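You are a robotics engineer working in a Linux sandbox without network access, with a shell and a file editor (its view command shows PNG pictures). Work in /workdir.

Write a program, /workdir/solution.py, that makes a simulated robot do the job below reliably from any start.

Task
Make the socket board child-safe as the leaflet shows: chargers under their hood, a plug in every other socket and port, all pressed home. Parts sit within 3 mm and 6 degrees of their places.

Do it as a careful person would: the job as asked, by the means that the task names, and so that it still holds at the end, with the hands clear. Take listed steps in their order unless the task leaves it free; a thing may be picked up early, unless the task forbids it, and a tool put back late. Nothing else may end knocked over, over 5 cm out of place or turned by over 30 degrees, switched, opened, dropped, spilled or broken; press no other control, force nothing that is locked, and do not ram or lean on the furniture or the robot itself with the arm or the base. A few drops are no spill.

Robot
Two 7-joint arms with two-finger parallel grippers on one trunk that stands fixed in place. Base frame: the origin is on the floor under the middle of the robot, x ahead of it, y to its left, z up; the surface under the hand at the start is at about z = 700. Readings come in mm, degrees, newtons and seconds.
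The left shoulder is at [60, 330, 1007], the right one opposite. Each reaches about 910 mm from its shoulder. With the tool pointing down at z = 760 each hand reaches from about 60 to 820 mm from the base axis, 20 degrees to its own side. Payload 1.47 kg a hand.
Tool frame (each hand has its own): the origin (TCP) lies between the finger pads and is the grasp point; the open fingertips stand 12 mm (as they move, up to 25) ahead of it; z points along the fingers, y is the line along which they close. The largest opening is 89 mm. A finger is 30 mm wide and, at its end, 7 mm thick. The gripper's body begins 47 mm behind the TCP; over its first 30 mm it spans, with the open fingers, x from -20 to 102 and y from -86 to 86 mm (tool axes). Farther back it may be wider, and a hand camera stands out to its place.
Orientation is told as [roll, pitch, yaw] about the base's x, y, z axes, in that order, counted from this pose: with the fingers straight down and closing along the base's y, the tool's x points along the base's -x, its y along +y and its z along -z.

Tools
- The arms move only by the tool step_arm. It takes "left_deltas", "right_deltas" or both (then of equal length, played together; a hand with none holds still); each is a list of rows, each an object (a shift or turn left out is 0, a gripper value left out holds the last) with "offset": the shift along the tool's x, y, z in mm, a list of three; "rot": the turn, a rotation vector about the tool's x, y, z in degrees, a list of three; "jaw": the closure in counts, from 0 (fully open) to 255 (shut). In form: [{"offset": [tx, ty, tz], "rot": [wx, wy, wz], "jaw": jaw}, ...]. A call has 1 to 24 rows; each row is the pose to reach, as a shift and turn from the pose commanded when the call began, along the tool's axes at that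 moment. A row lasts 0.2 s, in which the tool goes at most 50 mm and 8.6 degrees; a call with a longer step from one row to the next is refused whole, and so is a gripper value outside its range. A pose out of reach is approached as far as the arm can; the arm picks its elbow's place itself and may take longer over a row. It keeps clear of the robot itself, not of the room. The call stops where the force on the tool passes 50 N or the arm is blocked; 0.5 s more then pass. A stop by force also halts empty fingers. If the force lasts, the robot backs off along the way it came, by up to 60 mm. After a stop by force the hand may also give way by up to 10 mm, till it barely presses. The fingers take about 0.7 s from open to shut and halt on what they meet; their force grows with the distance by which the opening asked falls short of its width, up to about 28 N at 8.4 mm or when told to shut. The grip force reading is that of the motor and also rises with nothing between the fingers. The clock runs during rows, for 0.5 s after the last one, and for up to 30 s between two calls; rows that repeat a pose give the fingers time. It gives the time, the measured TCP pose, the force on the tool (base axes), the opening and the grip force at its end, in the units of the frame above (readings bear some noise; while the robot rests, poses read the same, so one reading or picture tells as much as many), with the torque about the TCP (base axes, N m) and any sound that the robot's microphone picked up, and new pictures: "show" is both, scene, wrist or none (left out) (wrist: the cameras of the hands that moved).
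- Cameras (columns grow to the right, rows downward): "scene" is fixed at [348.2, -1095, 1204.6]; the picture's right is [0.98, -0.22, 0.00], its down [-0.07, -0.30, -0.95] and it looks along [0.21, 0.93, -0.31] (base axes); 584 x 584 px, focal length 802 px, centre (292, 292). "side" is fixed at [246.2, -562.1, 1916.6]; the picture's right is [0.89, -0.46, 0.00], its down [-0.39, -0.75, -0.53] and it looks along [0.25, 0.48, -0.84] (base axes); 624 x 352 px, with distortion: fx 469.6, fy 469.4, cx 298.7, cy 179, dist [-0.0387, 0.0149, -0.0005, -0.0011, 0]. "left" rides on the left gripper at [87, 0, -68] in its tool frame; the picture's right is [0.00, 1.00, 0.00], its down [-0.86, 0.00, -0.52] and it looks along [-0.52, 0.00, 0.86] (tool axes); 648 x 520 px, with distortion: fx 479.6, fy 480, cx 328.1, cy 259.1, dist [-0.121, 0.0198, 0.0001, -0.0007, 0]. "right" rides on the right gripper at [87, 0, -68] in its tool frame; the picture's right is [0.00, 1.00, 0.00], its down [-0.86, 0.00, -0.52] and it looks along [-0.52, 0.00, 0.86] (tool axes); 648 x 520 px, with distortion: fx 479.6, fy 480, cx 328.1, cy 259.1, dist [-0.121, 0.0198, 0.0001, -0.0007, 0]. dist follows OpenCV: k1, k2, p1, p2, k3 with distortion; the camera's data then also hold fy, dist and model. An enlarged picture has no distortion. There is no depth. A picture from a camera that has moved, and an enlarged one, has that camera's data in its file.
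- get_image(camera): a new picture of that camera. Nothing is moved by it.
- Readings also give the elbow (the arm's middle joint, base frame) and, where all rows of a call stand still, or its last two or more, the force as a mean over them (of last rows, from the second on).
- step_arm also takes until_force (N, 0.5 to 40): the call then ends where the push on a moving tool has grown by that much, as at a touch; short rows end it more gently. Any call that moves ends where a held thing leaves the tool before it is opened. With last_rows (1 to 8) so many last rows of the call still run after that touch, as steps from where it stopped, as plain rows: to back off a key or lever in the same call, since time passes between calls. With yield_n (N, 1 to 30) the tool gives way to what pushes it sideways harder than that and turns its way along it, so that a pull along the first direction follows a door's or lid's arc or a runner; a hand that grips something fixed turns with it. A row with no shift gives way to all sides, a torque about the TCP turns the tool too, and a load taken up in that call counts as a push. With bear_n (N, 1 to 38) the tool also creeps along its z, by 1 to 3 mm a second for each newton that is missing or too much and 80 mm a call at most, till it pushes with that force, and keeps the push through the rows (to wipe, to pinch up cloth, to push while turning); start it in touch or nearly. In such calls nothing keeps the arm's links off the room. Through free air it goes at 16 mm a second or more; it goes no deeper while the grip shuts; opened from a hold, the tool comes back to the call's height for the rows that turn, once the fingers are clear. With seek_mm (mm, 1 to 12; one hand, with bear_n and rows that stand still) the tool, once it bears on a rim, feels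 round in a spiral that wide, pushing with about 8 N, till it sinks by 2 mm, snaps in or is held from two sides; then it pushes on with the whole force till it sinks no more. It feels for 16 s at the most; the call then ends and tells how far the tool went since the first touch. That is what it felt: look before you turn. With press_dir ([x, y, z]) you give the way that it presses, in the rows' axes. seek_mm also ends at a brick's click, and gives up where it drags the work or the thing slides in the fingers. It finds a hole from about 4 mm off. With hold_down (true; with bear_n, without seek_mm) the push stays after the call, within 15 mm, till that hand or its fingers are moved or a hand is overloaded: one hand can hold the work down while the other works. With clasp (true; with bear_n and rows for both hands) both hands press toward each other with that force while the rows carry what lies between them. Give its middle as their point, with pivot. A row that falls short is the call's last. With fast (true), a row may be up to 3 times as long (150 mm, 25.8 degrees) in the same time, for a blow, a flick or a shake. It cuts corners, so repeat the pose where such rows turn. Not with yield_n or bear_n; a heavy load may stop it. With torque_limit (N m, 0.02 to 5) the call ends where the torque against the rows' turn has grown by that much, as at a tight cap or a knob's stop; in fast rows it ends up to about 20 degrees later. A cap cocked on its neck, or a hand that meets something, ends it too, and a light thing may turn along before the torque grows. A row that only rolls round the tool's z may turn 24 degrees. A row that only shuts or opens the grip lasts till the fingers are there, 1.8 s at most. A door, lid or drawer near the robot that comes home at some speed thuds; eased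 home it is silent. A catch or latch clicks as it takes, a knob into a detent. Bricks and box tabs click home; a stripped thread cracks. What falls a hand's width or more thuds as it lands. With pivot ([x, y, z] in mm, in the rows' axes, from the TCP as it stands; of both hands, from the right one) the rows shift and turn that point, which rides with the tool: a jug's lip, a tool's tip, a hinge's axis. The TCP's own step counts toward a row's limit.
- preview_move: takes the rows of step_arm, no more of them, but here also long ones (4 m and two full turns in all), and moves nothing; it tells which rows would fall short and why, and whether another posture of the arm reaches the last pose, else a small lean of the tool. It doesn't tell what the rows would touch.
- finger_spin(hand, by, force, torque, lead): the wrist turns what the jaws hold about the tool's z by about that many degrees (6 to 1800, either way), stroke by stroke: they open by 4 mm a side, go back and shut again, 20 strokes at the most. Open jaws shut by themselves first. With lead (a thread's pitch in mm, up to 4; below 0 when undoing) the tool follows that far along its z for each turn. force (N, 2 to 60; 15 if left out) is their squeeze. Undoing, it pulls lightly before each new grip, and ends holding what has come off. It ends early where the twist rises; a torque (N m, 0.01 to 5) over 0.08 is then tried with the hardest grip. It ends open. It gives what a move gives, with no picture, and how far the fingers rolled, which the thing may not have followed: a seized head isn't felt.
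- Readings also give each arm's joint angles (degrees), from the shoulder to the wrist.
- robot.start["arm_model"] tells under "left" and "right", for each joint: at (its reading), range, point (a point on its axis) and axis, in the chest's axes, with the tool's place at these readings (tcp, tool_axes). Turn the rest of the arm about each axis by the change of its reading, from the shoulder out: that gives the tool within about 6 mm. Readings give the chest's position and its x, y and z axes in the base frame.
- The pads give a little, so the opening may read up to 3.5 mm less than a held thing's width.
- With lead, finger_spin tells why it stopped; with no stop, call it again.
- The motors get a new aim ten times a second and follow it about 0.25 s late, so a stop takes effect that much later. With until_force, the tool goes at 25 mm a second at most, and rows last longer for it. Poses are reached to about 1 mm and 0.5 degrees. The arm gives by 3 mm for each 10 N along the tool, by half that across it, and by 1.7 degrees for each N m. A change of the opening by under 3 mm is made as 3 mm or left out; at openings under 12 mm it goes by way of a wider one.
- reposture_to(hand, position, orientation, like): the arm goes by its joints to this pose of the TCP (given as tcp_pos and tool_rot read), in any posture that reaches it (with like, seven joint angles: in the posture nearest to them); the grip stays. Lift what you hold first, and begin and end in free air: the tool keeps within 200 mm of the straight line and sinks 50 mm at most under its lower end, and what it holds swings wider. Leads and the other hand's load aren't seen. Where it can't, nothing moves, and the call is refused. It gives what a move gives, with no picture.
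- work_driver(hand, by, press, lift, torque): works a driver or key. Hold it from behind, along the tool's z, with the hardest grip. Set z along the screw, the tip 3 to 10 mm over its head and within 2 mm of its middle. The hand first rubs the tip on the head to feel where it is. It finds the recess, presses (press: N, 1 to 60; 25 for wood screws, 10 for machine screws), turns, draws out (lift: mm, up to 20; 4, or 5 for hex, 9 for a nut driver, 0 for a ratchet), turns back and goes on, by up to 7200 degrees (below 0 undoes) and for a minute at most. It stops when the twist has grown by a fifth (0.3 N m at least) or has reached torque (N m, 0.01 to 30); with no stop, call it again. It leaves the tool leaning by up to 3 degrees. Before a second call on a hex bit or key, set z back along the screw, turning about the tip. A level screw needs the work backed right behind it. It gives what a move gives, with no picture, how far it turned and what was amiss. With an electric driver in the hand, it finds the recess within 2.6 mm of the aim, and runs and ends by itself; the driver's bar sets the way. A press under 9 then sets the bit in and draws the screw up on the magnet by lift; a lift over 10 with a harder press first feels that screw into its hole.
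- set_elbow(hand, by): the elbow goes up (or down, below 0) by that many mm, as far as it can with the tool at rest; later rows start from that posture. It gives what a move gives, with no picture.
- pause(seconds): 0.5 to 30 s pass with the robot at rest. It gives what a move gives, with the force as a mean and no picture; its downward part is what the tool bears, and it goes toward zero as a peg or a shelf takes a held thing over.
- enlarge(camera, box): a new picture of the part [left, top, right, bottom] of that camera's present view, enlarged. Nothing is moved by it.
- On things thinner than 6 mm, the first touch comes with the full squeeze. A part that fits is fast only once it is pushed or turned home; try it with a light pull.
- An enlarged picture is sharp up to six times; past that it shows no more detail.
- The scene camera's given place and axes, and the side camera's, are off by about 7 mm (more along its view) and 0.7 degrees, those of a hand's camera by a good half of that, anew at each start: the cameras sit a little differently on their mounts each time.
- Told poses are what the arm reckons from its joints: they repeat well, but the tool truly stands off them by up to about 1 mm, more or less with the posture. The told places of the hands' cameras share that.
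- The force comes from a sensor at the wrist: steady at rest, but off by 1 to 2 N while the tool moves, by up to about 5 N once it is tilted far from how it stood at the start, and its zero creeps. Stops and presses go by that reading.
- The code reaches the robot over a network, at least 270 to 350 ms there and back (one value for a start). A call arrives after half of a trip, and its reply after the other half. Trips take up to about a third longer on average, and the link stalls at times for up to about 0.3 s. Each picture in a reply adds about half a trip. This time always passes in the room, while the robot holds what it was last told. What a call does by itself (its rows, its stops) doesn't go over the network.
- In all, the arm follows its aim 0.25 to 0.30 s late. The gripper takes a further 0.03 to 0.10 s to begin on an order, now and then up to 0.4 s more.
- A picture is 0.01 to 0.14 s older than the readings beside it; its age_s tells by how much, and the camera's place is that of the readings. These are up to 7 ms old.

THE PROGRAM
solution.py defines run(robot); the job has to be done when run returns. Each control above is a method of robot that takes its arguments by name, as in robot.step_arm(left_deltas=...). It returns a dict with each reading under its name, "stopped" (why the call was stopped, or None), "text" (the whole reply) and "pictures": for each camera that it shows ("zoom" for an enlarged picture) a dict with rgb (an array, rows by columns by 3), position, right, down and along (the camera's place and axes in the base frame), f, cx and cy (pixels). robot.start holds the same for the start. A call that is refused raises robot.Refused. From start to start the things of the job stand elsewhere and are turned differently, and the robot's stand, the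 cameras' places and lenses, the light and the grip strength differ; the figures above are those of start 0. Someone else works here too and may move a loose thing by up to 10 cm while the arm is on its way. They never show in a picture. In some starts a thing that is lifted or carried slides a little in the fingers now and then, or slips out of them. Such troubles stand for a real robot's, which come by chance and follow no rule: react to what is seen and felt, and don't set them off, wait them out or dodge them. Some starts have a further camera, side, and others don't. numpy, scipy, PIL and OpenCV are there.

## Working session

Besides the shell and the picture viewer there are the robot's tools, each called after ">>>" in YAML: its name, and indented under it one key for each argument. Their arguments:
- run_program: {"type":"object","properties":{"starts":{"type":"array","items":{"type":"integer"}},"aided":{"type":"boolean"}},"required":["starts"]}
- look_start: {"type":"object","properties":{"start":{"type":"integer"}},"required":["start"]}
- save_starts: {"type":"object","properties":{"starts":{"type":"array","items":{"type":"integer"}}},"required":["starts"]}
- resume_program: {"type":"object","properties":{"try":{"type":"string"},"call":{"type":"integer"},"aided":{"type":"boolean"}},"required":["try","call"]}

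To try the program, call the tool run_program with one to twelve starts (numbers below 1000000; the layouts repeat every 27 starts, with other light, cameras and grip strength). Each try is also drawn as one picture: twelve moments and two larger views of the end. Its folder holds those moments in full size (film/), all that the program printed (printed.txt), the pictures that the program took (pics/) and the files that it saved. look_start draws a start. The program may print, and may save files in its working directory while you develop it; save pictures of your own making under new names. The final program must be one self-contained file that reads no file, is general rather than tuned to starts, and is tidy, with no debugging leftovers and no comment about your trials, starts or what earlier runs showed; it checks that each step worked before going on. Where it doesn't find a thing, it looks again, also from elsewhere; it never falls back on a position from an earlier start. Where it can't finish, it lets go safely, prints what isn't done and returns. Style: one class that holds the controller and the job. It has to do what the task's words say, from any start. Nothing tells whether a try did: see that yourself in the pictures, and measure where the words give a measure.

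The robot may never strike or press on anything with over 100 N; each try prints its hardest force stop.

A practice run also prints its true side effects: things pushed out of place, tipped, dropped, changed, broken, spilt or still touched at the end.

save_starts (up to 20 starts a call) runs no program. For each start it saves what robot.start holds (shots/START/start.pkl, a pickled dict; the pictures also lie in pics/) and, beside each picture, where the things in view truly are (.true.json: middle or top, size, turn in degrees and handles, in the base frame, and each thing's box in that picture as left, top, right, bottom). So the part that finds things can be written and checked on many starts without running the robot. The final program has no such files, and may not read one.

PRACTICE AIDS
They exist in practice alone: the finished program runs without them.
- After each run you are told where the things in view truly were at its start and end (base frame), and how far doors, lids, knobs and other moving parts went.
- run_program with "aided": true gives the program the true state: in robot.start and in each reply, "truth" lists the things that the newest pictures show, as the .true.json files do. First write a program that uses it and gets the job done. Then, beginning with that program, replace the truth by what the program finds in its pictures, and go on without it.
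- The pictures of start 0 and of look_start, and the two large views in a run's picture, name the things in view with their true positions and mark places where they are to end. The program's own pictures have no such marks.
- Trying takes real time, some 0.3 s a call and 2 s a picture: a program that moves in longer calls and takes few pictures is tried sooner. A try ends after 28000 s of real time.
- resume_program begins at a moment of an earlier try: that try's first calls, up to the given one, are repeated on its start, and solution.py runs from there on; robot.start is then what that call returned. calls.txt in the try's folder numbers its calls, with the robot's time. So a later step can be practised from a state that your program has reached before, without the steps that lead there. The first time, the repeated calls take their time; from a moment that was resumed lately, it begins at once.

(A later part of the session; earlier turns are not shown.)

```bash
cd /workdir && sed -n 760,1130p solution.py
```

```text
def colour_round(kind, frame, patch):
    """The evidence of the part's colour within its outline and in a band outside it."""
    inside = silhouette(kind, frame, patch)
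    size = 2 * int(max(3 / patch.width, 4)) + 1
    band = cv2.dilate(inside, np.ones((size, size))) > cv2.dilate(inside, np.ones((3, 3)))
    return patch.evidence[(inside & patch.clear) > 0], patch.evidence[band & (patch.clear > 0)]


def contrast_of(kind, frame, patches):
    """How well the part's colour fills its outline and stops there, from -1 to 1."""
    pairs = (colour_round(kind, frame, patch) for patch in patches)
    values = [(inside.mean() - band.mean()) / 2 for inside, band in pairs if inside.size and band.size]
    return np.mean(values) if values else 0.0


def spill_of(kind, frame, patch):
    """The share of the band round a plug's outline that has its colour."""
    band = colour_round(kind, frame, patch)[1]
    return 0.0 if kind.outlet else np.sum(band > 0) / (band.size + 500)


def merit(kind, frame, patch):
    """How well a pose explains the part's colour, its shading and its mark, as an area."""
    eye = apply(inverse(frame), patch.camera[None, :3, 3])
    faces = np.zeros(patch.clear.shape, np.uint8)
    layers = sorted(kind.coloured, key=lambda piece: piece.frame[2, 3] * np.sign(eye[0, 2]))
    for number, piece in enumerate(layers):
        corners = box_corners(-piece.half, piece.half)
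        for axis, side in enumerate(apply(inverse(piece.frame), eye)[0]):
            if abs(side) > piece.half[axis]:
                face = corners[corners[:, axis] * side > 0]
                paint(faces, patch, apply(frame @ piece.frame, face), 2 + 3 * number + axis)
        if kind.mark is not None and piece is kind.pieces[1] and eye[0, 2] > 0:
            paint(faces, patch, apply(frame, kind.mark), 1)
    whole = silhouette(kind, frame, patch) > 0
    body = silhouette(kind, frame, patch, [piece for piece in kind.coloured if not piece.pin]) > 0
    hidden_pin = -0.3 if frame[2, 2] > 0.7 else -1.0
    gain = np.where(body, patch.evidence, np.maximum(patch.evidence, hidden_pin))[whole].sum()
    gain -= 3 * patch.evidence[faces == 1].sum()
    lit = whole & (patch.evidence > 0.5) & (faces > 1)
    if lit.sum() > 20:
        labels, light = faces[lit], patch.light[lit] - patch.light[lit].mean()
        explained = np.sum(np.bincount(labels, light) ** 2 / np.maximum(np.bincount(labels), 1))
        gain += 0.15 * lit.sum() * explained / (np.sum(light ** 2) + 1e-3 * lit.sum())
    details = match_outlet(kind, frame, [patch], 0.5)
    if kind.outlet and frame[2, 2] < 0.7:
        details.append(match_outline(kind, frame, patch, 0.8, kind.pieces[1:]))
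        details[-1].sigma += 0.2
    return gain * patch.width ** 2 + sum(400 * (agreement([match], frame)[0] - 0.4) for match in details
                                         if match.tried > 12)


def meeting_point(origins, directions, guess):
    """The point nearest to some rays; along a single ray, the one nearest to the guess."""
    across = np.eye(3) - directions[:, :, None] * directions[:, None, :]
    return np.linalg.solve(across.sum(0) + 1e-3 * np.eye(3), np.einsum("nij,nj->i", across, origins) + 1e-3 * guess)


def candidates(kind, patches, guess):
    """Resting poses at all yaws, each shifted to where it covers most of the colour; the best come first."""
    origins = np.array([patch.camera[:3, 3] for patch in patches])
    margin = int(13 / patches[0].width)
    found = []
    for way, yaw in itertools.product(kind.ways, range(0, 360, 15)):
        frame = placed(kind, about(2, yaw) @ way.rotation, guess)
        gain, directions = 0.0, []
        for patch in patches:
            template = np.float32(silhouette(kind, frame, patch)[margin:-margin, margin:-margin])
            _, top, _, place = cv2.minMaxLoc(cv2.matchTemplate(patch.evidence, template, cv2.TM_CCORR))
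            gain += top
            directions.append(unit(rays(patch, project(patch, guess) + place - margin)))
        found.append((gain, placed(kind, frame[:3, :3], meeting_point(origins, np.array(directions), guess))))
    return [frame for _, frame in sorted(found, key=lambda entry: -entry[0])]


def reconcile(kind, frame, patches):
    """Shifts the patches' cameras, within the arm's error, so that all see the part's middle at one point."""
    middles = np.array([middle_of(kind, fit_part(kind, frame, [patch], [2, 2, 2, 4, 4, 4])[0]) for patch in patches])
    origins = np.array([patch.camera[:3, 3] for patch in patches])
    directions = unit(middles - origins)
    common = meeting_point(origins, directions, middle_of(kind, frame))
    for patch, miss, direction in zip(patches, common - origins, directions):
        patch.camera = shifted(patch.camera, np.clip(miss - (miss @ direction) * direction, -1.5, 1.5))


def locate(kind, views, clears, expected, floor):
    """The pose of a loose part over this floor, near the expected one, with the share of its outline that agrees."""
    def sunk(frame):
        return max(floor - 3 - apply(frame, kind.points)[:, 2].min(), 0)

    def best_of(frames):
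        fits = [fit_part(kind, frame, fine, [8, 8, 8, 6, 6, 15]) for frame in frames]
        return max(fits, key=lambda fit: sum(merit(kind, fit[0], patch) - 40 * sunk(fit[0]) for patch in fine))

    guess = middle_of(kind, expected)
    coarse = [patch_of(view, kind, clear, guess, kind.radius / 24) for view, clear in zip(views, clears)]
    starts = []
    for frame in sorted(candidates(kind, coarse, guess), key=lambda frame: sunk(frame) > 4):
        if len(starts) < 10 and all(turn_between(kind, frame, other) > 24 for other in starts):
            starts.append(frame)
    middle = middle_of(kind, starts[0])
    fine = [patch_of(view, kind, clear, middle, kind.radius / 110, glare=kind is CHARGER)
            for view, clear in zip(views, clears)]
    best = best_of(starts + [expected])[0]
    reconcile(kind, best, fine)
    hub = max(kind.pieces, key=lambda piece: np.linalg.norm(piece.half)).frame
    turns = [about(0, flip) @ about(2, yaw) for flip in (0, 180) for yaw in (0, 90, 180, 270)]
    if kind in (PORT_PLUG, CHARGER):
        turns = [about(axis, angle) @ about(2, yaw) for yaw in (0, 90)
                 for axis, angle in ((0, 0), (0, 90), (0, 180), (0, 270), (1, 90), (1, 270))]
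    frame, share = best_of([best @ hub @ pose(rotation=rotation) @ inverse(hub) for rotation in turns])
    return frame, min(share, contrast_of(kind, frame, fine) + 0.2)


def follow(kind, frames, view, clear, spread, basis=None):
    """The pose of a part near a known one or near some less likely ones, with the share of its edges that agrees."""
    patch = patch_of(view, kind, clear, middle_of(kind, frames[0]), kind.radius / 170, glare=True)
    narrow, middling, wide = (0.5, 0.4, 0.3), (1.5, 1.2, 0.9, 0.6, 0.4, 0.3), (4, 2.5, 1.5, 1.2, 0.9, 0.6, 0.4, 0.3)
    best, top = (frames[0], 0.0), -np.inf
    for number, start in enumerate(frames):
        for reaches in (middling, wide) if number else (narrow, middling, wide):
            frame, share = fit_part(kind, start, [patch], spread, basis, reaches)
            outlet, _ = agreement([m for m in match_outlet(kind, frame, [patch], 0.5) if m.tried > 12], frame)
            if outlet < 0.8:
                share = min(share, contrast_of(kind, frame, [patch]) + 0.4)
            if kind.outlet:
                share = (share + max(outlet, 0.35)) / 2
            shift = np.linalg.norm(middle_of(kind, frame) - middle_of(kind, frames[0]))
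            score = (share - 2.5 * spill_of(kind, frame, patch) - 0.007 * apart(frame, frames[0])[1]
                     - 0.025 * min(shift, 4))
            if score > top + 0.02:
                best, top = (frame, share), score
        if best[1] > 0.8:
            break
    return best


# ---------------------------------------------------------------- the map of heights

def cells_of(points):
    return (points[..., :2] - MAP_CORNER) / CELL


def disc(radius):
    size = 2 * int(round(radius / CELL)) + 1
    return cv2.getStructuringElement(cv2.MORPH_ELLIPSE, (size, size))


def heights_at(heights, points):
    cells = np.clip(cells_of(points) + 0.5, 0, np.array(heights.shape[::-1]) - 1).astype(np.intp)
    return heights[cells[..., 1], cells[..., 0]]


def stamp(heights, points, normal=UP):
    """Raises the map to the top of a convex thing, taken as a plane with this normal."""
    cells = cells_of(points)
    low, high = np.maximum(cells.min(0).astype(int) - 1, 0), np.maximum(cells.max(0).astype(int) + 3, 0)
    window = heights[low[1]:high[1], low[0]:high[0]]
    if window.size:
        inside = np.zeros(window.shape, np.uint8)
        fill_hull(inside, cells - low, 1)
        y, x = (np.indices(window.shape) + low[::-1, None, None]) * CELL + MAP_CORNER[::-1, None, None]
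        np.maximum(window, inside * ((points @ normal).max() - normal[0] * x - normal[1] * y) / normal[2], out=window)


def find_leaflet(views, level):
    """The pose of the leaflet's foot line: pale paper beyond it, wood before and beside it."""
    half = LEAFLET_WIDTH / 2
    pattern = [(box_corners([-14, -half - 24, 0], [20, half + 24, 0]), -1.0),
               (box_corners([0, -half, 0], [20, half, 0]), 1.0)]
    found = []
    for view in views:
        paper = np.clip(np.minimum((view.blue - view.red + 0.25) / 0.15, (view.light + 0.5) / 0.2), -1, 1)
        beyond = on_level(view, np.dstack(np.meshgrid(*map(np.arange, paper.shape[::-1]))), level)[..., 0] > 750
        found.append(best_match(view, level, [paper * beyond], [pattern], range(-15, 16)))
    return max(found, key=lambda match: match[1])[0]


def leaflet_points(leaflet, start=0.0, end=1.0):
    """Corners of the wedge under a part of the leaflet's slope, with what stands behind it."""
    half, (run, _, rise) = LEAFLET_WIDTH / 2 + 4, LEAFLET_SLOPE
    profile = np.array([[start * run - 4, 0, start * rise], [end * run - 4, 0, end * rise], [run + 40, 0, 0]])
    return apply(leaflet, np.vstack([profile + [0, side, 0] for side in (-half, half)]))


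def map_ground(views, clears, level, leaflet):
    """Heights of what stays put: the table, the mat at this level, the racks and the leaflet."""
    wood = groove = False
    for view, clear in zip(views, clears):
        brown = np.uint8((view.blue - view.red < -0.33) & (view.blue < -0.2) & (view.blue > -0.75)) & clear
        size = int(32 / grain(view, on_level(view, view.centre, level))) | 1
        flanks = np.where(cv2.erode(brown, np.ones((3, 3))), view.light, np.float32(-3))
        sunk = cv2.morphologyEx(flanks, cv2.MORPH_CLOSE, np.ones((size, size))) - view.light
        wood |= from_above(view, brown, level) > 0
        groove |= from_above(view, np.uint8((sunk > 0.5) & (view.light < -0.8)) & brown, level + RACK_HEIGHT) > 0
    wood = cv2.morphologyEx(np.uint8(wood), cv2.MORPH_OPEN, disc(12))
    count, labels, stats, _ = cv2.connectedComponentsWithStats(wood)
    large = 1 + np.flatnonzero(stats[1:, cv2.CC_STAT_AREA] > (150 / CELL) ** 2)
    mat = np.zeros_like(wood)
    fill_hull(mat, cv2.boxPoints(cv2.minAreaRect(np.argwhere(np.isin(labels, large))[:, ::-1])), 1)
    heights = np.float32(level - MAT_HEIGHT * (1 - mat))
    groove = cv2.morphologyEx(np.uint8(groove) & cv2.erode(mat, disc(10)), cv2.MORPH_OPEN, np.ones((2, 5)))
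    groove = cv2.morphologyEx(groove, cv2.MORPH_CLOSE, np.ones((1, int(50 / CELL))))
    groove = cv2.morphologyEx(groove, cv2.MORPH_OPEN, np.ones((1, int(70 / CELL))))
    heights[cv2.dilate(groove, np.ones((int(2 * RAIL_WIDTH / CELL) + 1, 5))) > 0] = level + RACK_HEIGHT
    for start in np.arange(0, 1, 0.04):
        stamp(heights, leaflet_points(leaflet, start, start + 0.04))
    rows = np.flatnonzero(mat.any(1))
    beside = np.maximum(rows[0] - np.arange(len(mat)), np.arange(len(mat)) - rows[-1])[:, None] * CELL
    return np.maximum(heights, np.float32(np.select([beside > 240, beside > 160], [level + 280, level + 40]))), mat


def margins_of(heights):
    """The map widened a little for the fingers and more for the rest of the hand."""
    return SimpleNamespace(bare=heights, near=cv2.dilate(heights, disc(2)), far=cv2.dilate(heights, disc(9)))


def headroom(heights, frames, points):
    """The least height of these points over the map, at each pose."""
    placed = apply(frames, points)
    return (placed[..., 2] - heights_at(heights, placed)).min(-1)


def prop_up(heights, kind, frame):
    """Raises the map round a part that stands clear of it: something unseen bears that part."""
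    points = apply(frame, kind.points)
    if (points[:, 2] - heights_at(heights, points)).min() > 2.5:
        base = min(apply(frame, piece.points)[:, 2].min() for piece in kind.pieces if not piece.pin)
        reach = kind.radius + 10
        stamp(heights, lattice([-reach, reach], [-reach, reach], [base]) + middle_of(kind, frame) * [1, 1, 0])
    return heights


def near_mat(mat, place):
    """Whether a place is on the mat, just beside it or on the table before it."""
    left, top, width, height = cv2.boundingRect(mat)
    x, y = cells_of(place)
    return left - 280 / CELL < x < left + width and top - 170 / CELL < y < top + height + 170 / CELL


def rough_pose(kind, views, clears, place):
    """A first pose of a part seen from high above, and how well its colour fills that outline and stops there."""
    reach = place + lattice([-12, 12], [-12, 12], [0])
    seeing = [(view, clear) for view, clear in zip(views, clears) if sample(clear, project(view, reach)).all()]
    seeing = sorted(seeing, key=lambda pair: np.linalg.norm(pair[0].camera[:3, 3] - place))[:3]
    if not seeing:
        return placed(kind, np.eye(3), place), 0.0
    patches = [patch_of(view, kind, clear, place, kind.radius / 20) for view, clear in seeing]
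    frame = candidates(kind, patches, place)[0]
    frame, _ = fit_part(kind, frame, patches, [8, 8, 5, 2, 2, 15], reaches=(4, 2))
    return frame, contrast_of(kind, frame, patches)


# ---------------------------------------------------------------- grasps and plans

SPARE_GAP, APPROACH, LIFT, HOVER, DROP = 9.0, 36.0, 40.0, 5.0, 6.0
REGRASP_COST, MOST_PITCH, STROKE = 4.0, 46.0, 120.0


def grasps_on(kind, index, axis, firm):
    """Tool poses in the part's frame that pinch one piece, with their widths and costs."""
    piece = kind.pieces[index]
    centre, width = piece.frame[:3, 3], 2 * piece.half[axis]
    outlines = [apply(other.frame, box_edges(-other.half, other.half, 2.0)) - centre for other in kind.pieces]
    wider = [points for points in outlines if abs(points[:, axis]).max() > width / 2 + 0.3]
    flat = np.maximum(piece.half - [piece.round, piece.round, piece.edge], 0.5) * (np.arange(3) != axis)
    face = lattice(*(np.linspace(-half, half, 13 if half else 1) for half in flat))
    tip = tip_reach(width)
    for sign, angle in itertools.product((1, -1), np.arange(0, 360, 7.5)):
        closing = sign * np.eye(3)[axis]
        ahead = about(axis, angle) @ np.eye(3)[(axis + 1) % 3]
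        rotation = np.column_stack([np.cross(closing, ahead), closing, ahead])
        on_face, blocking = face @ rotation, np.vstack(wider + [np.zeros((0, 3))]) @ rotation
        nearest = (np.vstack(outlines) @ ahead).min()
        for aside in (0, -6, 6, -12, 12) + (-24, 24) * bool(flat.max() > 40):
            in_way = blocking[abs(blocking[:, 0] - aside) < FINGER_HALF + 1.5, 2]
            deepest = min(in_way.min(initial=np.inf) - 1.6, on_face[:, 2].max() + 2, nearest + 32)
            for lead in deepest - np.array([0, 3, 7, 12]):
                touched = (abs(on_face[:, 0] - aside) < FINGER_HALF - 1) & (on_face[:, 2] < lead - 1)
                if touched.sum() < 8:
                    continue
                contact, bite = face[touched].mean(0) + centre, lead - on_face[touched, 2].min()
                span = np.sqrt(face[touched].var(0).sum())
                if span < 2.2 or bite < 4:
                    continue
                cost = (3.2 / span) ** 2 + (4 / bite) ** 2 + abs(aside) / 15 + (0.0 if firm else 0.7)
                cost += (np.linalg.norm(contact - kind.middle) / 14 / span) ** 2
                pitch = angle_between(ahead, -UP)
                press = (pitch / 24) ** 2 + (np.linalg.norm(contact[:2]) / 5) ** 2
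                yield (pose(centre + rotation @ [aside, 0, lead - tip], rotation), contact, width, cost,
                       press if firm and pitch < MOST_PITCH else np.inf)


@lru_cache(maxsize=None)
def grasps_of(name):
    kind = next(kind for kind in LEAFLET_ORDER if kind.name == name)
    columns = zip(*(grasp for grip in kind.grips for grasp in grasps_on(kind, *grip)))
    return SimpleNamespace(**dict(zip(("tool", "contact", "width", "cost", "press"), map(np.array, columns))))


def backed(tools, distance):
    return tools @ pose([0, 0, -distance])


def room_cost(margins, tools, widths, skew=0.0):
    """How tight it is for the hand to come to these poses and to shut or open there; infinite if it can't."""
    cost = np.full(len(tools), np.inf)
    for width in np.unique(widths):
        gap = opening_for(width, skew)
        tips = np.vstack([finger_points(width), finger_points(gap)])
        chosen = np.flatnonzero((widths == width) & (tools[:, 2, 2] < -0.3))
        chosen = chosen[headroom(margins.near, tools[chosen], tips) > 0.6]
        body = np.minimum(headroom(margins.far, tools[chosen], body_points(gap)),
                          headroom(margins.far, backed(tools[chosen], APPROACH), body_points(gap)))
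        way_in = np.min([headroom(margins.near, backed(tools[chosen], share * APPROACH), tips)
                         for share in (0.0, 0.5, 1.0)], axis=0)
        tightness = 5 / np.maximum(body, 5) + 1 / np.maximum(way_in, 1)
        cost[chosen] = np.where((body > 5) & (way_in > 0.6), tightness, np.inf)
    return cost


def reach_cost(arm, tools):
    """A quick measure of how hard these tool poses are for an arm; infinite if they are out of reach."""
    span = stretch(arm, tools)
    homeward = (arm.shoulder - tools[..., :3, 3]) * [1, 1, 0]
    from_limit = angle_between(tools[..., :3, 0] * [1, 1, 0], homeward)
    tilt = angle_between(tools[..., :3, 2], -UP)
    across = np.maximum(-np.sign(arm.shoulder[1]) * tools[..., 1, 3], 0)
    cost = (np.maximum(span - EASY_STRETCH, 0) / 12 + (tilt / 55) ** 2 + (across / 180) ** 2
            + (np.maximum(45 - from_limit, 0) / 15) ** 2)
    return np.where((span < FULL_STRETCH - 1) & (span > 230) & (from_limit > 18) & (across < 270), cost, np.inf)


def within_reach(arm, tool, limit=AWKWARD):
    """Whether the arm has a good posture at this pose and on the way to it and from it."""
    postures = (posture(arm, way) for way in (tool, backed(tool, APPROACH), shifted(tool, UP * LIFT)))
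    return all(found is not None and found.cost < limit for found in postures)


def skewed(kind, frame, skew):
    """A part's pose, turned about the vertical through its middle."""
    return placed(kind, about(2, skew) @ frame[:3, :3], middle_of(kind, frame))


def opening_for(width, skew=0.0):
    return min(width + SPARE_GAP + 0.5 * abs(skew), FULL_GAP)


def outline_of(kind, step):
    return np.vstack([apply(piece.frame, box_edges(-piece.half, piece.half, step)) for piece in kind.pieces])


def free_spots(kind, frame, margins, mat, level):
    """Roomy places on the mat for a part, far apart, and the mask of where it may lie."""
    free = np.uint8(mat & (margins.bare < level + 1))
    room = cv2.distanceTransform(free, cv2.DIST_L2, 3) * CELL
    grid = lattice(np.arange(450, 830, 20), np.arange(-560, 561, 20), [level])
    home = middle_of(kind, frame) * [1, 1, 0] + UP * level
    worth = (np.minimum(heights_at(room, grid), kind.radius + 60) - 0.1 * abs(grid[:, 0] - 620)
             - 0.05 * np.linalg.norm(grid - home, axis=1))
    spots = [home] if heights_at(room, home) > 0.6 * kind.radius + 14 else []
    for spot in grid[np.argsort(-worth)]:
        if len(spots) < 6 and heights_at(room, spot) > 0.6 * kind.radius + 14 and all(
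                np.linalg.norm(spot - other) > 100 for other in spots):
            spots.append(spot)
    return spots, cv2.erode(free, disc(10))


def stations(kind, spots, safe):
    """For each way of resting, the poses in which a part could be set down on these spots."""
    for way in kind.ways:
```

```bash
cd /workdir && sed -n 1130,1480p solution.py
```

```text
    for way in kind.ways:
        frames = np.array([placed(kind, about(2, yaw) @ way.rotation, spot + UP * (way.depth + 0.5))
                           for spot in spots for yaw in range(0, 360, 30)]).reshape(-1, 4, 4)
        frames = frames[heights_at(safe, apply(frames, outline_of(kind, 10.0))).all(-1)]
        if len(frames):
            yield way, frames


def tried_before(tools, tried):
    """A surcharge on the tool poses that are like those that have led to a setback."""
    return sum(6.0 * ((angle_between(tools[:, :3, 2], other[:3, 2]) < 10)
                      & (angle_between(tools[:, :3, 1], other[:3, 1]) < 10)) for other in tried)


def plan(arms, kind, frame, seats, pressing, margins, mat, level, tried):
    """The next carry that brings a part into a seat, or to a rest from which a new grasp leads on; or None.

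    seats maps their numbers to their poses; the far ones go first. With pressing, the last grasp has to be one that
    can press the part home. A skewed grasp turns a small plug about the vertical as the fingers shut.
    """
    grasps = grasps_of(kind.name)

    def hold_costs(frames, room):
        cost = np.full((len(frames), len(arms), len(room)), np.inf, np.float32)
        chosen = np.flatnonzero(np.isfinite(room))
        for i, arm in enumerate(arms.values()):
            cost[:, i, chosen] = reach_cost(arm, frames[:, None] @ grasps.tool[chosen]) + room[chosen]
        return cost

    def pick_costs(skew):
        start = skewed(kind, frame, skew)
        room = room_cost(margins, start @ grasps.tool, grasps.width, skew) + tried_before(start @ grasps.tool, tried)
        twist = np.where(np.isfinite(grasps.press), 2 + abs(skew) / 10, np.inf) if skew else 0.0
        return hold_costs(start[None], room + grasps.cost + twist)[0]

    def station_costs(frames, rock, around):
        """The costs of leaving the part there, if need be from a little higher, and of taking it again."""
        room = room_cost(around, frames[0] @ grasps.tool, grasps.width)
        raised = room_cost(around, shifted(frames[0], UP * DROP) @ grasps.tool, grasps.width) if rock > 15 else np.inf
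        return hold_costs(frames, np.minimum(room, raised + 2) + 12 / rock), hold_costs(frames, room)

    def choose(skews):
        picks, unchecked = np.array([pick_costs(skew) for skew in skews]), set(range(len(numbers), len(ends)))
        for _ in range(120):
            values = np.where(np.arange(len(ends)) < len(numbers), 0, np.inf).astype(np.float32)
            for _ in range(4 * len(takes[:1])):
                onward = (puts + values[:, None, None]).min(0) + np.float32(grasps.cost + REGRASP_COST)
                values[len(numbers):] = (takes + onward).min((1, 2))
            total = puts + values[:, None, None] + picks.min(0)
            end, side, grasp = np.unravel_index(np.argmin(total), total.shape)
            if not np.isfinite(total[end, side, grasp]):
                return None
            hand, skew, tool = list(arms)[side], np.argmin(picks[:, side, grasp]), grasps.tool[grasp]
            alike = angle_between(np.swapaxes(grasps.tool[:, :3, :3], 1, 2), tool[:3, :3].T).max(1) < 1
            if end in unchecked:
                unchecked.remove(end)
                rest = end - len(numbers)
                puts[end:end + 1], takes[rest:rest + 1] = station_costs(ends[end:end + 1], rocks[rest], margins)
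            elif not within_reach(arms[hand], skewed(kind, frame, skews[skew]) @ tool):
                picks[skew, side, alike] = np.inf
            elif not within_reach(arms[hand], ends[end] @ tool):
                puts[end, side, alike] = np.inf
            else:
                seated = end < len(numbers)
                drop = 0 if seated or np.isfinite(takes[end - len(numbers), side, grasp]) else DROP
                return SimpleNamespace(hand=hand, grasp=tool, contact=grasps.contact[grasp], width=grasps.width[grasp],
                                       skew=skews[skew], end=shifted(ends[end], UP * drop), rough=False,
                                       seat=numbers[end] if seated else None, cost=total[end, side, grasp])
        return None

    numbers = [number for number in seats for _ in kind.twins]
    ends = np.array([seat @ twin for seat in seats.values() for twin in kind.twins])
    nearness = 0.015 * (ends[:, 0, 3].max() - ends[:, 0, 3])
    effort = grasps.press if pressing else 0.0
    puts = np.concatenate([hold_costs(end[None], room_cost(margins, end @ grasps.tool, grasps.width) + effort + near)
                           for end, near in zip(ends, nearness)])
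    takes, rocks = puts[:0], []
    direct = choose([0])
    if direct is not None and direct.cost < 9:
        return direct
    flat = margins_of(np.full((8, 8), level, np.float32))
    for way, frames in stations(kind, *free_spots(kind, frame, margins, mat, level)):
        added = (frames, *station_costs(frames, way.rock, flat))
        ends, puts, takes = map(np.concatenate, zip((ends, puts, takes), added))
        rocks += [way.rock] * len(frames)
    return choose([0] if kind in (CHARGER, HOOD) else [0, -10, 10, -20, 20]) or direct


def rough_pinches(kind, frame, margins, tried):
    """Costs, tool poses and widths of pinches that fit round a part in a tight or far spot, however it lies."""
    points, middle = apply(frame, outline_of(kind, 2.0)), middle_of(kind, frame)
    offsets = np.linspace(-1, 1, 13) * max(0.8 * kind.radius, 15)
    lean, aside = lattice([0, -15, 15, -30, 30, -45, 45, -55, 55], offsets).T
    for heading in range(0, 360, 5):
        level = pose(middle, about(2, heading) @ FINGERS_DOWN)
        across = apply(inverse(level), points)[:, 1]
        width = float(np.ceil(np.ptp(across)))
        if width > FULL_GAP - SPARE_GAP:
            continue
        centres = np.outer(aside, [1, 0, 0]) + [0, (across.max() + across.min()) / 2, 0]
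        tools = backed(level @ pose(centres, about(1, lean)), tip_reach(width))
        tips = np.vstack([finger_points(gap) for gap in (width, opening_for(width))])
        sink = np.minimum(headroom(margins.near, tools, tips) - 1, middle[2] - points[:, 2].min())
        tools = shifted(tools, -np.outer(sink, UP))
        held = apply(inverse(tools), points)
        too_deep = np.maximum(-20 - np.where(abs(held[..., 0]) < 30, held[..., 2], 0).min(1), 0)
        tools = tools @ pose(np.outer(-too_deep, UP))
        covered = (abs(held[..., 0]) < FINGER_HALF - 1) & (held[..., 2] + too_deep[:, None] < tip_reach(width) - 1)
        squareness = abs(level[:3, 1] @ frame[:3, :3]).max()
        cost = (room_cost(margins, tools, np.full(len(tools), width)) + 0.5 / (covered.mean(1) + 1e-3)
                + 8 * (1 - squareness) + tried_before(tools, tried))
        yield from ((cost[i], tools[i], width) for i in np.flatnonzero(cost < 30))


def wall_pinches(kind, frame, margins, tried):
    """The like for the hood, by an end wall, with one finger reaching in past a side wall."""
    if kind is HOOD:
        length, breadth, _ = HOOD.pieces[1].half - HOOD_WALL / 2
        end, side, pitch, yaw = lattice([-1, 1], [-1, 1], range(0, 60, 5), [90, 270]).T
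        rim = pose(np.column_stack([end * length, side * (breadth - 4), 0 * end]), about(0, side * pitch))
        tips = rim @ pose(np.column_stack([0 * end, -side * FINGER_HALF, 0 * end + 22]), about(2, yaw))
        tools = backed(frame @ tips, tip_reach(HOOD_WALL))
        cost = 3 + room_cost(margins, tools, np.full(len(tools), HOOD_WALL)) + tried_before(tools, tried)
        yield from zip(cost, tools, itertools.repeat(HOOD_WALL))


def channel_pinches(kind, frame, board, tried):
    """The like for a part that lies in the channel between the strips, into which the fingers just fit."""
    points = apply(inverse(board) @ frame, kind.points)
    (x, y, _), width = (points.min(0) + points.max(0)) / 2, float(np.ceil(np.ptp(points[:, 0])))
    if abs(x) < 180 and abs(y) < 12 and points[:, 2].min() < -15 and width < FULL_GAP - SPARE_GAP:
        for lean, yaw in lattice([0, -8, 8, -16, 16], [90, 270]):
            rise = 1.5 + (opening_for(width) / 2 + FINGER_THICK) * abs(np.sin(np.radians(lean)))
            tips = board @ pose([x, 0, rise - CHANNEL_DEPTH], about(1, lean) @ about(2, yaw) @ FINGERS_DOWN)
            tool = backed(tips, tip_reach(width))
            yield 5 + abs(lean) / 4 + float(np.sum(tried_before(tool[None], tried))), tool, width


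def plan_clearing(arms, kind, frame, board, margins, mat, level, tried):
    """A rough carry that takes a part out of a tight or far spot and leaves it in the open; or None."""
    pinches = [*rough_pinches(kind, frame, margins, tried), *wall_pinches(kind, frame, margins, tried),
               *channel_pinches(kind, frame, board, tried)]
    pinches = [(cost + reach_cost(arm, tool), hand, tool, width) for cost, tool, width in pinches
               for hand, arm in arms.items()]
    pinches = sorted((pinch for pinch in pinches if pinch[0] < 30), key=lambda pinch: pinch[0])[:200]
    middle, (spots, safe) = middle_of(kind, frame), free_spots(kind, frame, margins, mat, level)
    ends = [placed(kind, about(2, yaw) @ frame[:3, :3], spot + UP * (middle[2] + 1))
            for spot in spots if np.linalg.norm((spot - middle)[:2]) > 30 for yaw in (0, 45, -45, 90, -90)]
    ends = [end for end in ends if heights_at(safe, apply(end, outline_of(kind, 10.0))).all()]
    for limit, (cost, hand, tool, width) in itertools.product((AWKWARD, 2 * AWKWARD), pinches):
        arm, grasp = arms[hand], inverse(frame) @ tool
        lowest = min(apply(frame, kind.points)[:, 2].min(), apply(tool, finger_points(width))[:, 2].min())
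        for end in shifted(np.array(ends), -UP * lowest) if ends and within_reach(arm, tool, limit) else ():
            there = (end @ grasp)[None]
            if np.isfinite(reach_cost(arm, there) + room_cost(margins, there, np.array([width]))) and within_reach(
                    arm, there[0]):
                return SimpleNamespace(hand=hand, grasp=grasp, contact=kind.middle, width=width, skew=0, end=end,
                                       rough=True, seat=None, cost=cost)
    return None


def raking_poses(arm, kind, frame, margins):
    """The steepest poses of the hood, open side down, from which its far wall can draw a part toward the arm."""
    points, middle = apply(frame, kind.points), middle_of(kind, frame)
    (x, y, _), grasps, found = middle - arm.shoulder, grasps_of(HOOD.name), []
    for pitch, yaw in lattice([35, 28, 22, 16, 10], np.degrees(np.arctan2(y, x)) + np.array([0, -12, 12, -24, 24])):
        level = pose([*middle[:2], points[:, 2].min()], about(2, yaw))
        local = apply(inverse(level), points)
        rim = [local[:, 0].max() + 5, (local[:, 1].max() + local[:, 1].min()) / 2, 0.25 * local[:, 2].max()]
        hood = level @ pose(rim, about(1, pitch)) @ pose([HOOD_WALL - HOOD.pieces[1].half[0], 0, 0])
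        stroke = shifted(hood[None].repeat(8, 0), np.outer(np.linspace(0, -STROKE, 8), level[:3, 0]))
        tools = hood @ grasps.tool
        tools = tools[np.isfinite(reach_cost(arm, tools) + room_cost(margins, tools, grasps.width))]
        if len(found) < 4 and headroom(margins.near, stroke, outline_of(HOOD, 8.0)).min() > 1 and any(
                within_reach(arm, tool) for tool in tools[np.argsort(stretch(arm, tools))[:60:3]]):
            found.append(hood)
    return found


# ---------------------------------------------------------------- viewpoints and paths

def camera_poses(mount, target, distance, slants):
    """Tool poses from which the camera has the target a little above its middle, from all round."""
    slant, bearing, roll = lattice(slants, range(0, 360, 30), range(0, 360, 30)).T
    sight = about(2, bearing) @ about(1, 180 - slant)
    cameras = pose(target - distance * sight[:, :, 2], sight @ about(2, roll) @ about(0, -7))
    return cameras @ inverse(mount)


def viewpoint(arm, tool, mount, target, distance, radius, margins, seen_from):
    """The handiest pose for a slanting look at a target from a new side, or None."""
    tools = camera_poses(mount, target, distance, (14, 26, 36, 46))
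    sights = unit((tools @ mount)[:, :3, 3] - target)
    cost = reach_cost(arm, tools) + (np.maximum(34 - angle_between(sights, UP), 0) / 12) ** 2
    cost += np.linalg.norm(tools[:, :3, 3] - tool[:3, 3], axis=1) / 400
    cost += angle_between(tools[:, :3, 0], tool[:3, 0]) / 150
    for sight in seen_from:
        cost += (np.maximum(50 - angle_between(sights, sight), 0) / 9) ** 2
    line = target + sights[:, None] * np.linspace(radius, distance, 30)[:, None]
    cost += 3 * (line[..., 2] - 0.6 * radius < heights_at(margins.far, line)).any(1)
    outline = np.vstack([finger_points(FULL_GAP), body_points(FULL_GAP)])
    cost[headroom(margins.far, tools, outline) < 25] = np.inf
    for i in np.argsort(cost)[:40]:
        found = posture(arm, tools[i]) if np.isfinite(cost[i]) else None
        if found is not None and found.cost < 4 and found.joints[1] > 5:
            return tools[i]
    return None


def spin_of(arm, tool, joints):
    """A tool's lean and spin, the spin counted in the turn of the wrist that these joint angles have."""
    lean, spin = lean_and_spin(tool[:3, :3])
    reach = tool[:3, 3] - arm.shoulder
    rough = np.degrees(np.arctan2(reach[1], reach[0])) + 180 - joints[6] * arm.signs[6]
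    return lean, rough + wrap(spin - rough)


def sweep(arm, start, start_joints, end, end_joints):
    """Poses from one tool pose to another, in an arc round the shoulder and not across the wrist's limit."""
    ends = []
    for tool, joints in ((start, start_joints), (end, end_joints)):
        x, y, z = backed(tool, WRIST_TO_TCP[2])[:3, 3] - arm.shoulder
        lean, spin = spin_of(arm, tool, joints)
        ends.append([np.hypot(x, y), np.arctan2(y, x), z, spin, *lean])
    steps = np.linspace(*ends, 61)
    radius, heading, z, spin = steps.T[:4]
    flange = arm.shoulder + np.column_stack([radius * np.cos(heading), radius * np.sin(heading), z])
    return backed(pose(flange, tool_rotation(steps[:, 4:], spin)), -WRIST_TO_TCP[2])


def over_obstacles(path, outline, heights):
    """A path raised, and if need be bent toward the robot, so that the outline stays over the map."""
    options = []
    for pull in (0, 70, 140, 220):
        bent = shifted(path, np.outer(np.sin(np.linspace(0, np.pi, len(path))), [-pull, 0, 0]))
        need = maximum_filter1d(np.maximum(-headroom(heights, bent, outline), 0), 5)
        lift = np.minimum(np.maximum.accumulate(need), np.maximum.accumulate(need[::-1])[::-1])
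        options.append((lift.max() + 0.3 * pull, shifted(bent, np.outer(lift, UP))))
    return min(options, key=lambda option: option[0])[1]


def in_rows(path, step=44.0):
    """Evenly spaced poses along a path, after its first, no farther apart than a row may go."""
    rotations = Rotation.from_matrix(path[:, :3, :3])
    turns = np.degrees((rotations[:-1].inv() * rotations[1:]).magnitude())
    effort = np.maximum(np.linalg.norm(np.diff(path[:, :3, 3], axis=0), axis=1) / step, turns / 7.8) + 1e-6
    effort = np.append(0, np.cumsum(effort))
    stops = np.linspace(0, effort[-1], int(effort[-1]) + 2)[1:]
    return pose(np.column_stack([np.interp(stops, effort, values) for values in path[:, :3, 3].T]),
                Slerp(effort, rotations)(stops).as_matrix())


def rows_of(origin, poses):
    steps = inverse(origin) @ poses
    return [{"offset": step[:3, 3].tolist(), "rot": rotvec_of(step[:3, :3]).tolist()} for step in steps]


# ---------------------------------------------------------------- the job

HANDS = ("left", "right")
SIDE = {"left": 1.0, "right": -1.0}
SURVEYS = [[(690, 480), (690, 260), (690, 50)], [(560, 420), (760, 380), (740, 120), (500, 100)]]
RESTS = np.array([[505.0, 585.0, TABLE_LEVEL + 400], [380.0, 480.0, TABLE_LEVEL + 450]])
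ANYWHERE, NEARBY, IN_PLACE = (20, 20, 5, 1, 1, 5), (5, 5, 1.5, 0.3, 0.3, 1.5), (0.4, 0.4, 0.2, 0.05, 0.05, 0.1)
TIPPING = (2, 2, 4, 1.5, 1.5, 1)
FAR_OFF = 890.0
ARM_GIVE, SIDE_GIVE, OUTWARD_GIVE = 0.7, 0.35, 0.3


class SocketBoardJob:
    """Drives both arms and does the job. A step that did not work raises RuntimeError and is tried anew."""

    def __init__(self, robot):
        self.robot = robot
        self.troubles = (RuntimeError, ValueError, IndexError, cv2.error, robot.Refused)
        self.reading = robot.start
        self.lens = {hand: robot.start["pictures"][hand] for hand in HANDS}
        self.arms = {hand: arm_of(robot.start, hand) for hand in HANDS}
        self.bias = {hand: np.zeros(3) for hand in HANDS}
        self.told_mount = {hand: inverse(self.tool(hand)) @ told_frame(self.lens[hand]) for hand in HANDS}
        self.mount = dict(self.told_mount)
        self.white = {hand: np.ones(3) for hand in HANDS}
        self.active = None
        self.level = TABLE_LEVEL + MAT_HEIGHT
        self.ground = np.full((MAP_SIZE[::-1] / CELL).astype(int), self.level + 60, np.float32)
        self.ground[:, int((840 - MAP_CORNER[0]) / CELL):] = self.level + LEAFLET_SLOPE[2]
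        self.board = self.leaflet = self.mat = self.held = self.attempt = None
        self.loose, self.setbacks = [], []
        self.astray = False
        self.seated = {kind.name: {} for kind in LEAFLET_ORDER}

    # ------------------------------------------------------------ readings and moves

    def tool(self, hand):
        rotation = Rotation.from_euler("xyz", self.reading[f"{hand}_tool_rot"], degrees=True).as_matrix()
        return pose(self.reading[f"{hand}_tcp_pos"] + self.bias[hand], rotation @ FINGERS_DOWN)

    def joints(self, hand):
        return np.array(self.reading[f"{hand}_joint angles"])

    def gap(self, hand):
        return self.reading[f"{hand}_finger_gap"]

    def force(self, hand):
        return np.array(self.reading[f"{hand}_wrist_force"])

    def holds(self, hand):
        return self.held is not None and self.held.hand == hand

    def play(self, hand, poses, gap=None, **options):
        """Takes the tool through poses that lie at most one row apart; false if it was stopped."""
        origin = self.tool(hand)
        for first in range(0, len(poses), 24):
            chunk = poses[first:first + 24]
            rows = rows_of(origin, chunk)
            if gap is not None:
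                rows[min(2, len(rows) - 1)]["jaw"] = int(round(255 * (1 - min(gap / FULL_GAP, 1))))
            self.reading = self.robot.step_arm(**{f"{hand}_deltas": rows}, **options)
            origin = chunk[-1]
            if self.reading["stopped"]:
                return False
        return True

    def glide(self, hand, target, step=44.0, **options):
        """Goes straight to a pose nearby."""
        return self.play(hand, in_rows(np.array([self.tool(hand), target]), step), **options)

    def set_gap(self, hand, gap):
        self.play(hand, self.tool(hand)[None], gap)

    def route(self, hand, target, goal, gap=None):
        """Poses, a row apart, that lead to a target over whatever stands in the way, and no higher."""
        widest = float(np.ceil(max(self.gap(hand), gap or 0)))
        outline = [finger_points(widest), body_points(widest)]
        if self.holds(hand):
            outline.append(apply(self.held.frame, self.held.kind.points[::4]))
        heights = cv2.dilate(np.maximum(self.heights(), self.level + BOARD_HEIGHT + 8), disc(22)) + 16
        start = self.tool(hand)
        path = over_obstacles(sweep(self.arms[hand], start, self.joints(hand), target, goal.joints),
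                              np.vstack(outline), heights)
        legs = [np.array([start, path[0]]), path, np.array([path[-1], target])]
        return np.concatenate([in_rows(leg) for leg in legs if len(leg) > 2 or apart(*leg)[0] > 1])

    def follow_route(self, hand, poses, gap):
        """Plays a route, each stretch after a preview; false if the arm could not follow it."""
        for stage in np.array_split(poses, len(poses) // 22 + 1):
            preview = self.robot.preview_move(**{f"{hand}_deltas": rows_of(self.tool(hand), stage)})
            if "every row is in reach" not in preview["text"]:
                return False
            if not self.play(hand, stage, gap):
                raise RuntimeError(f"the move was stopped: {self.reading['stopped']}")
```

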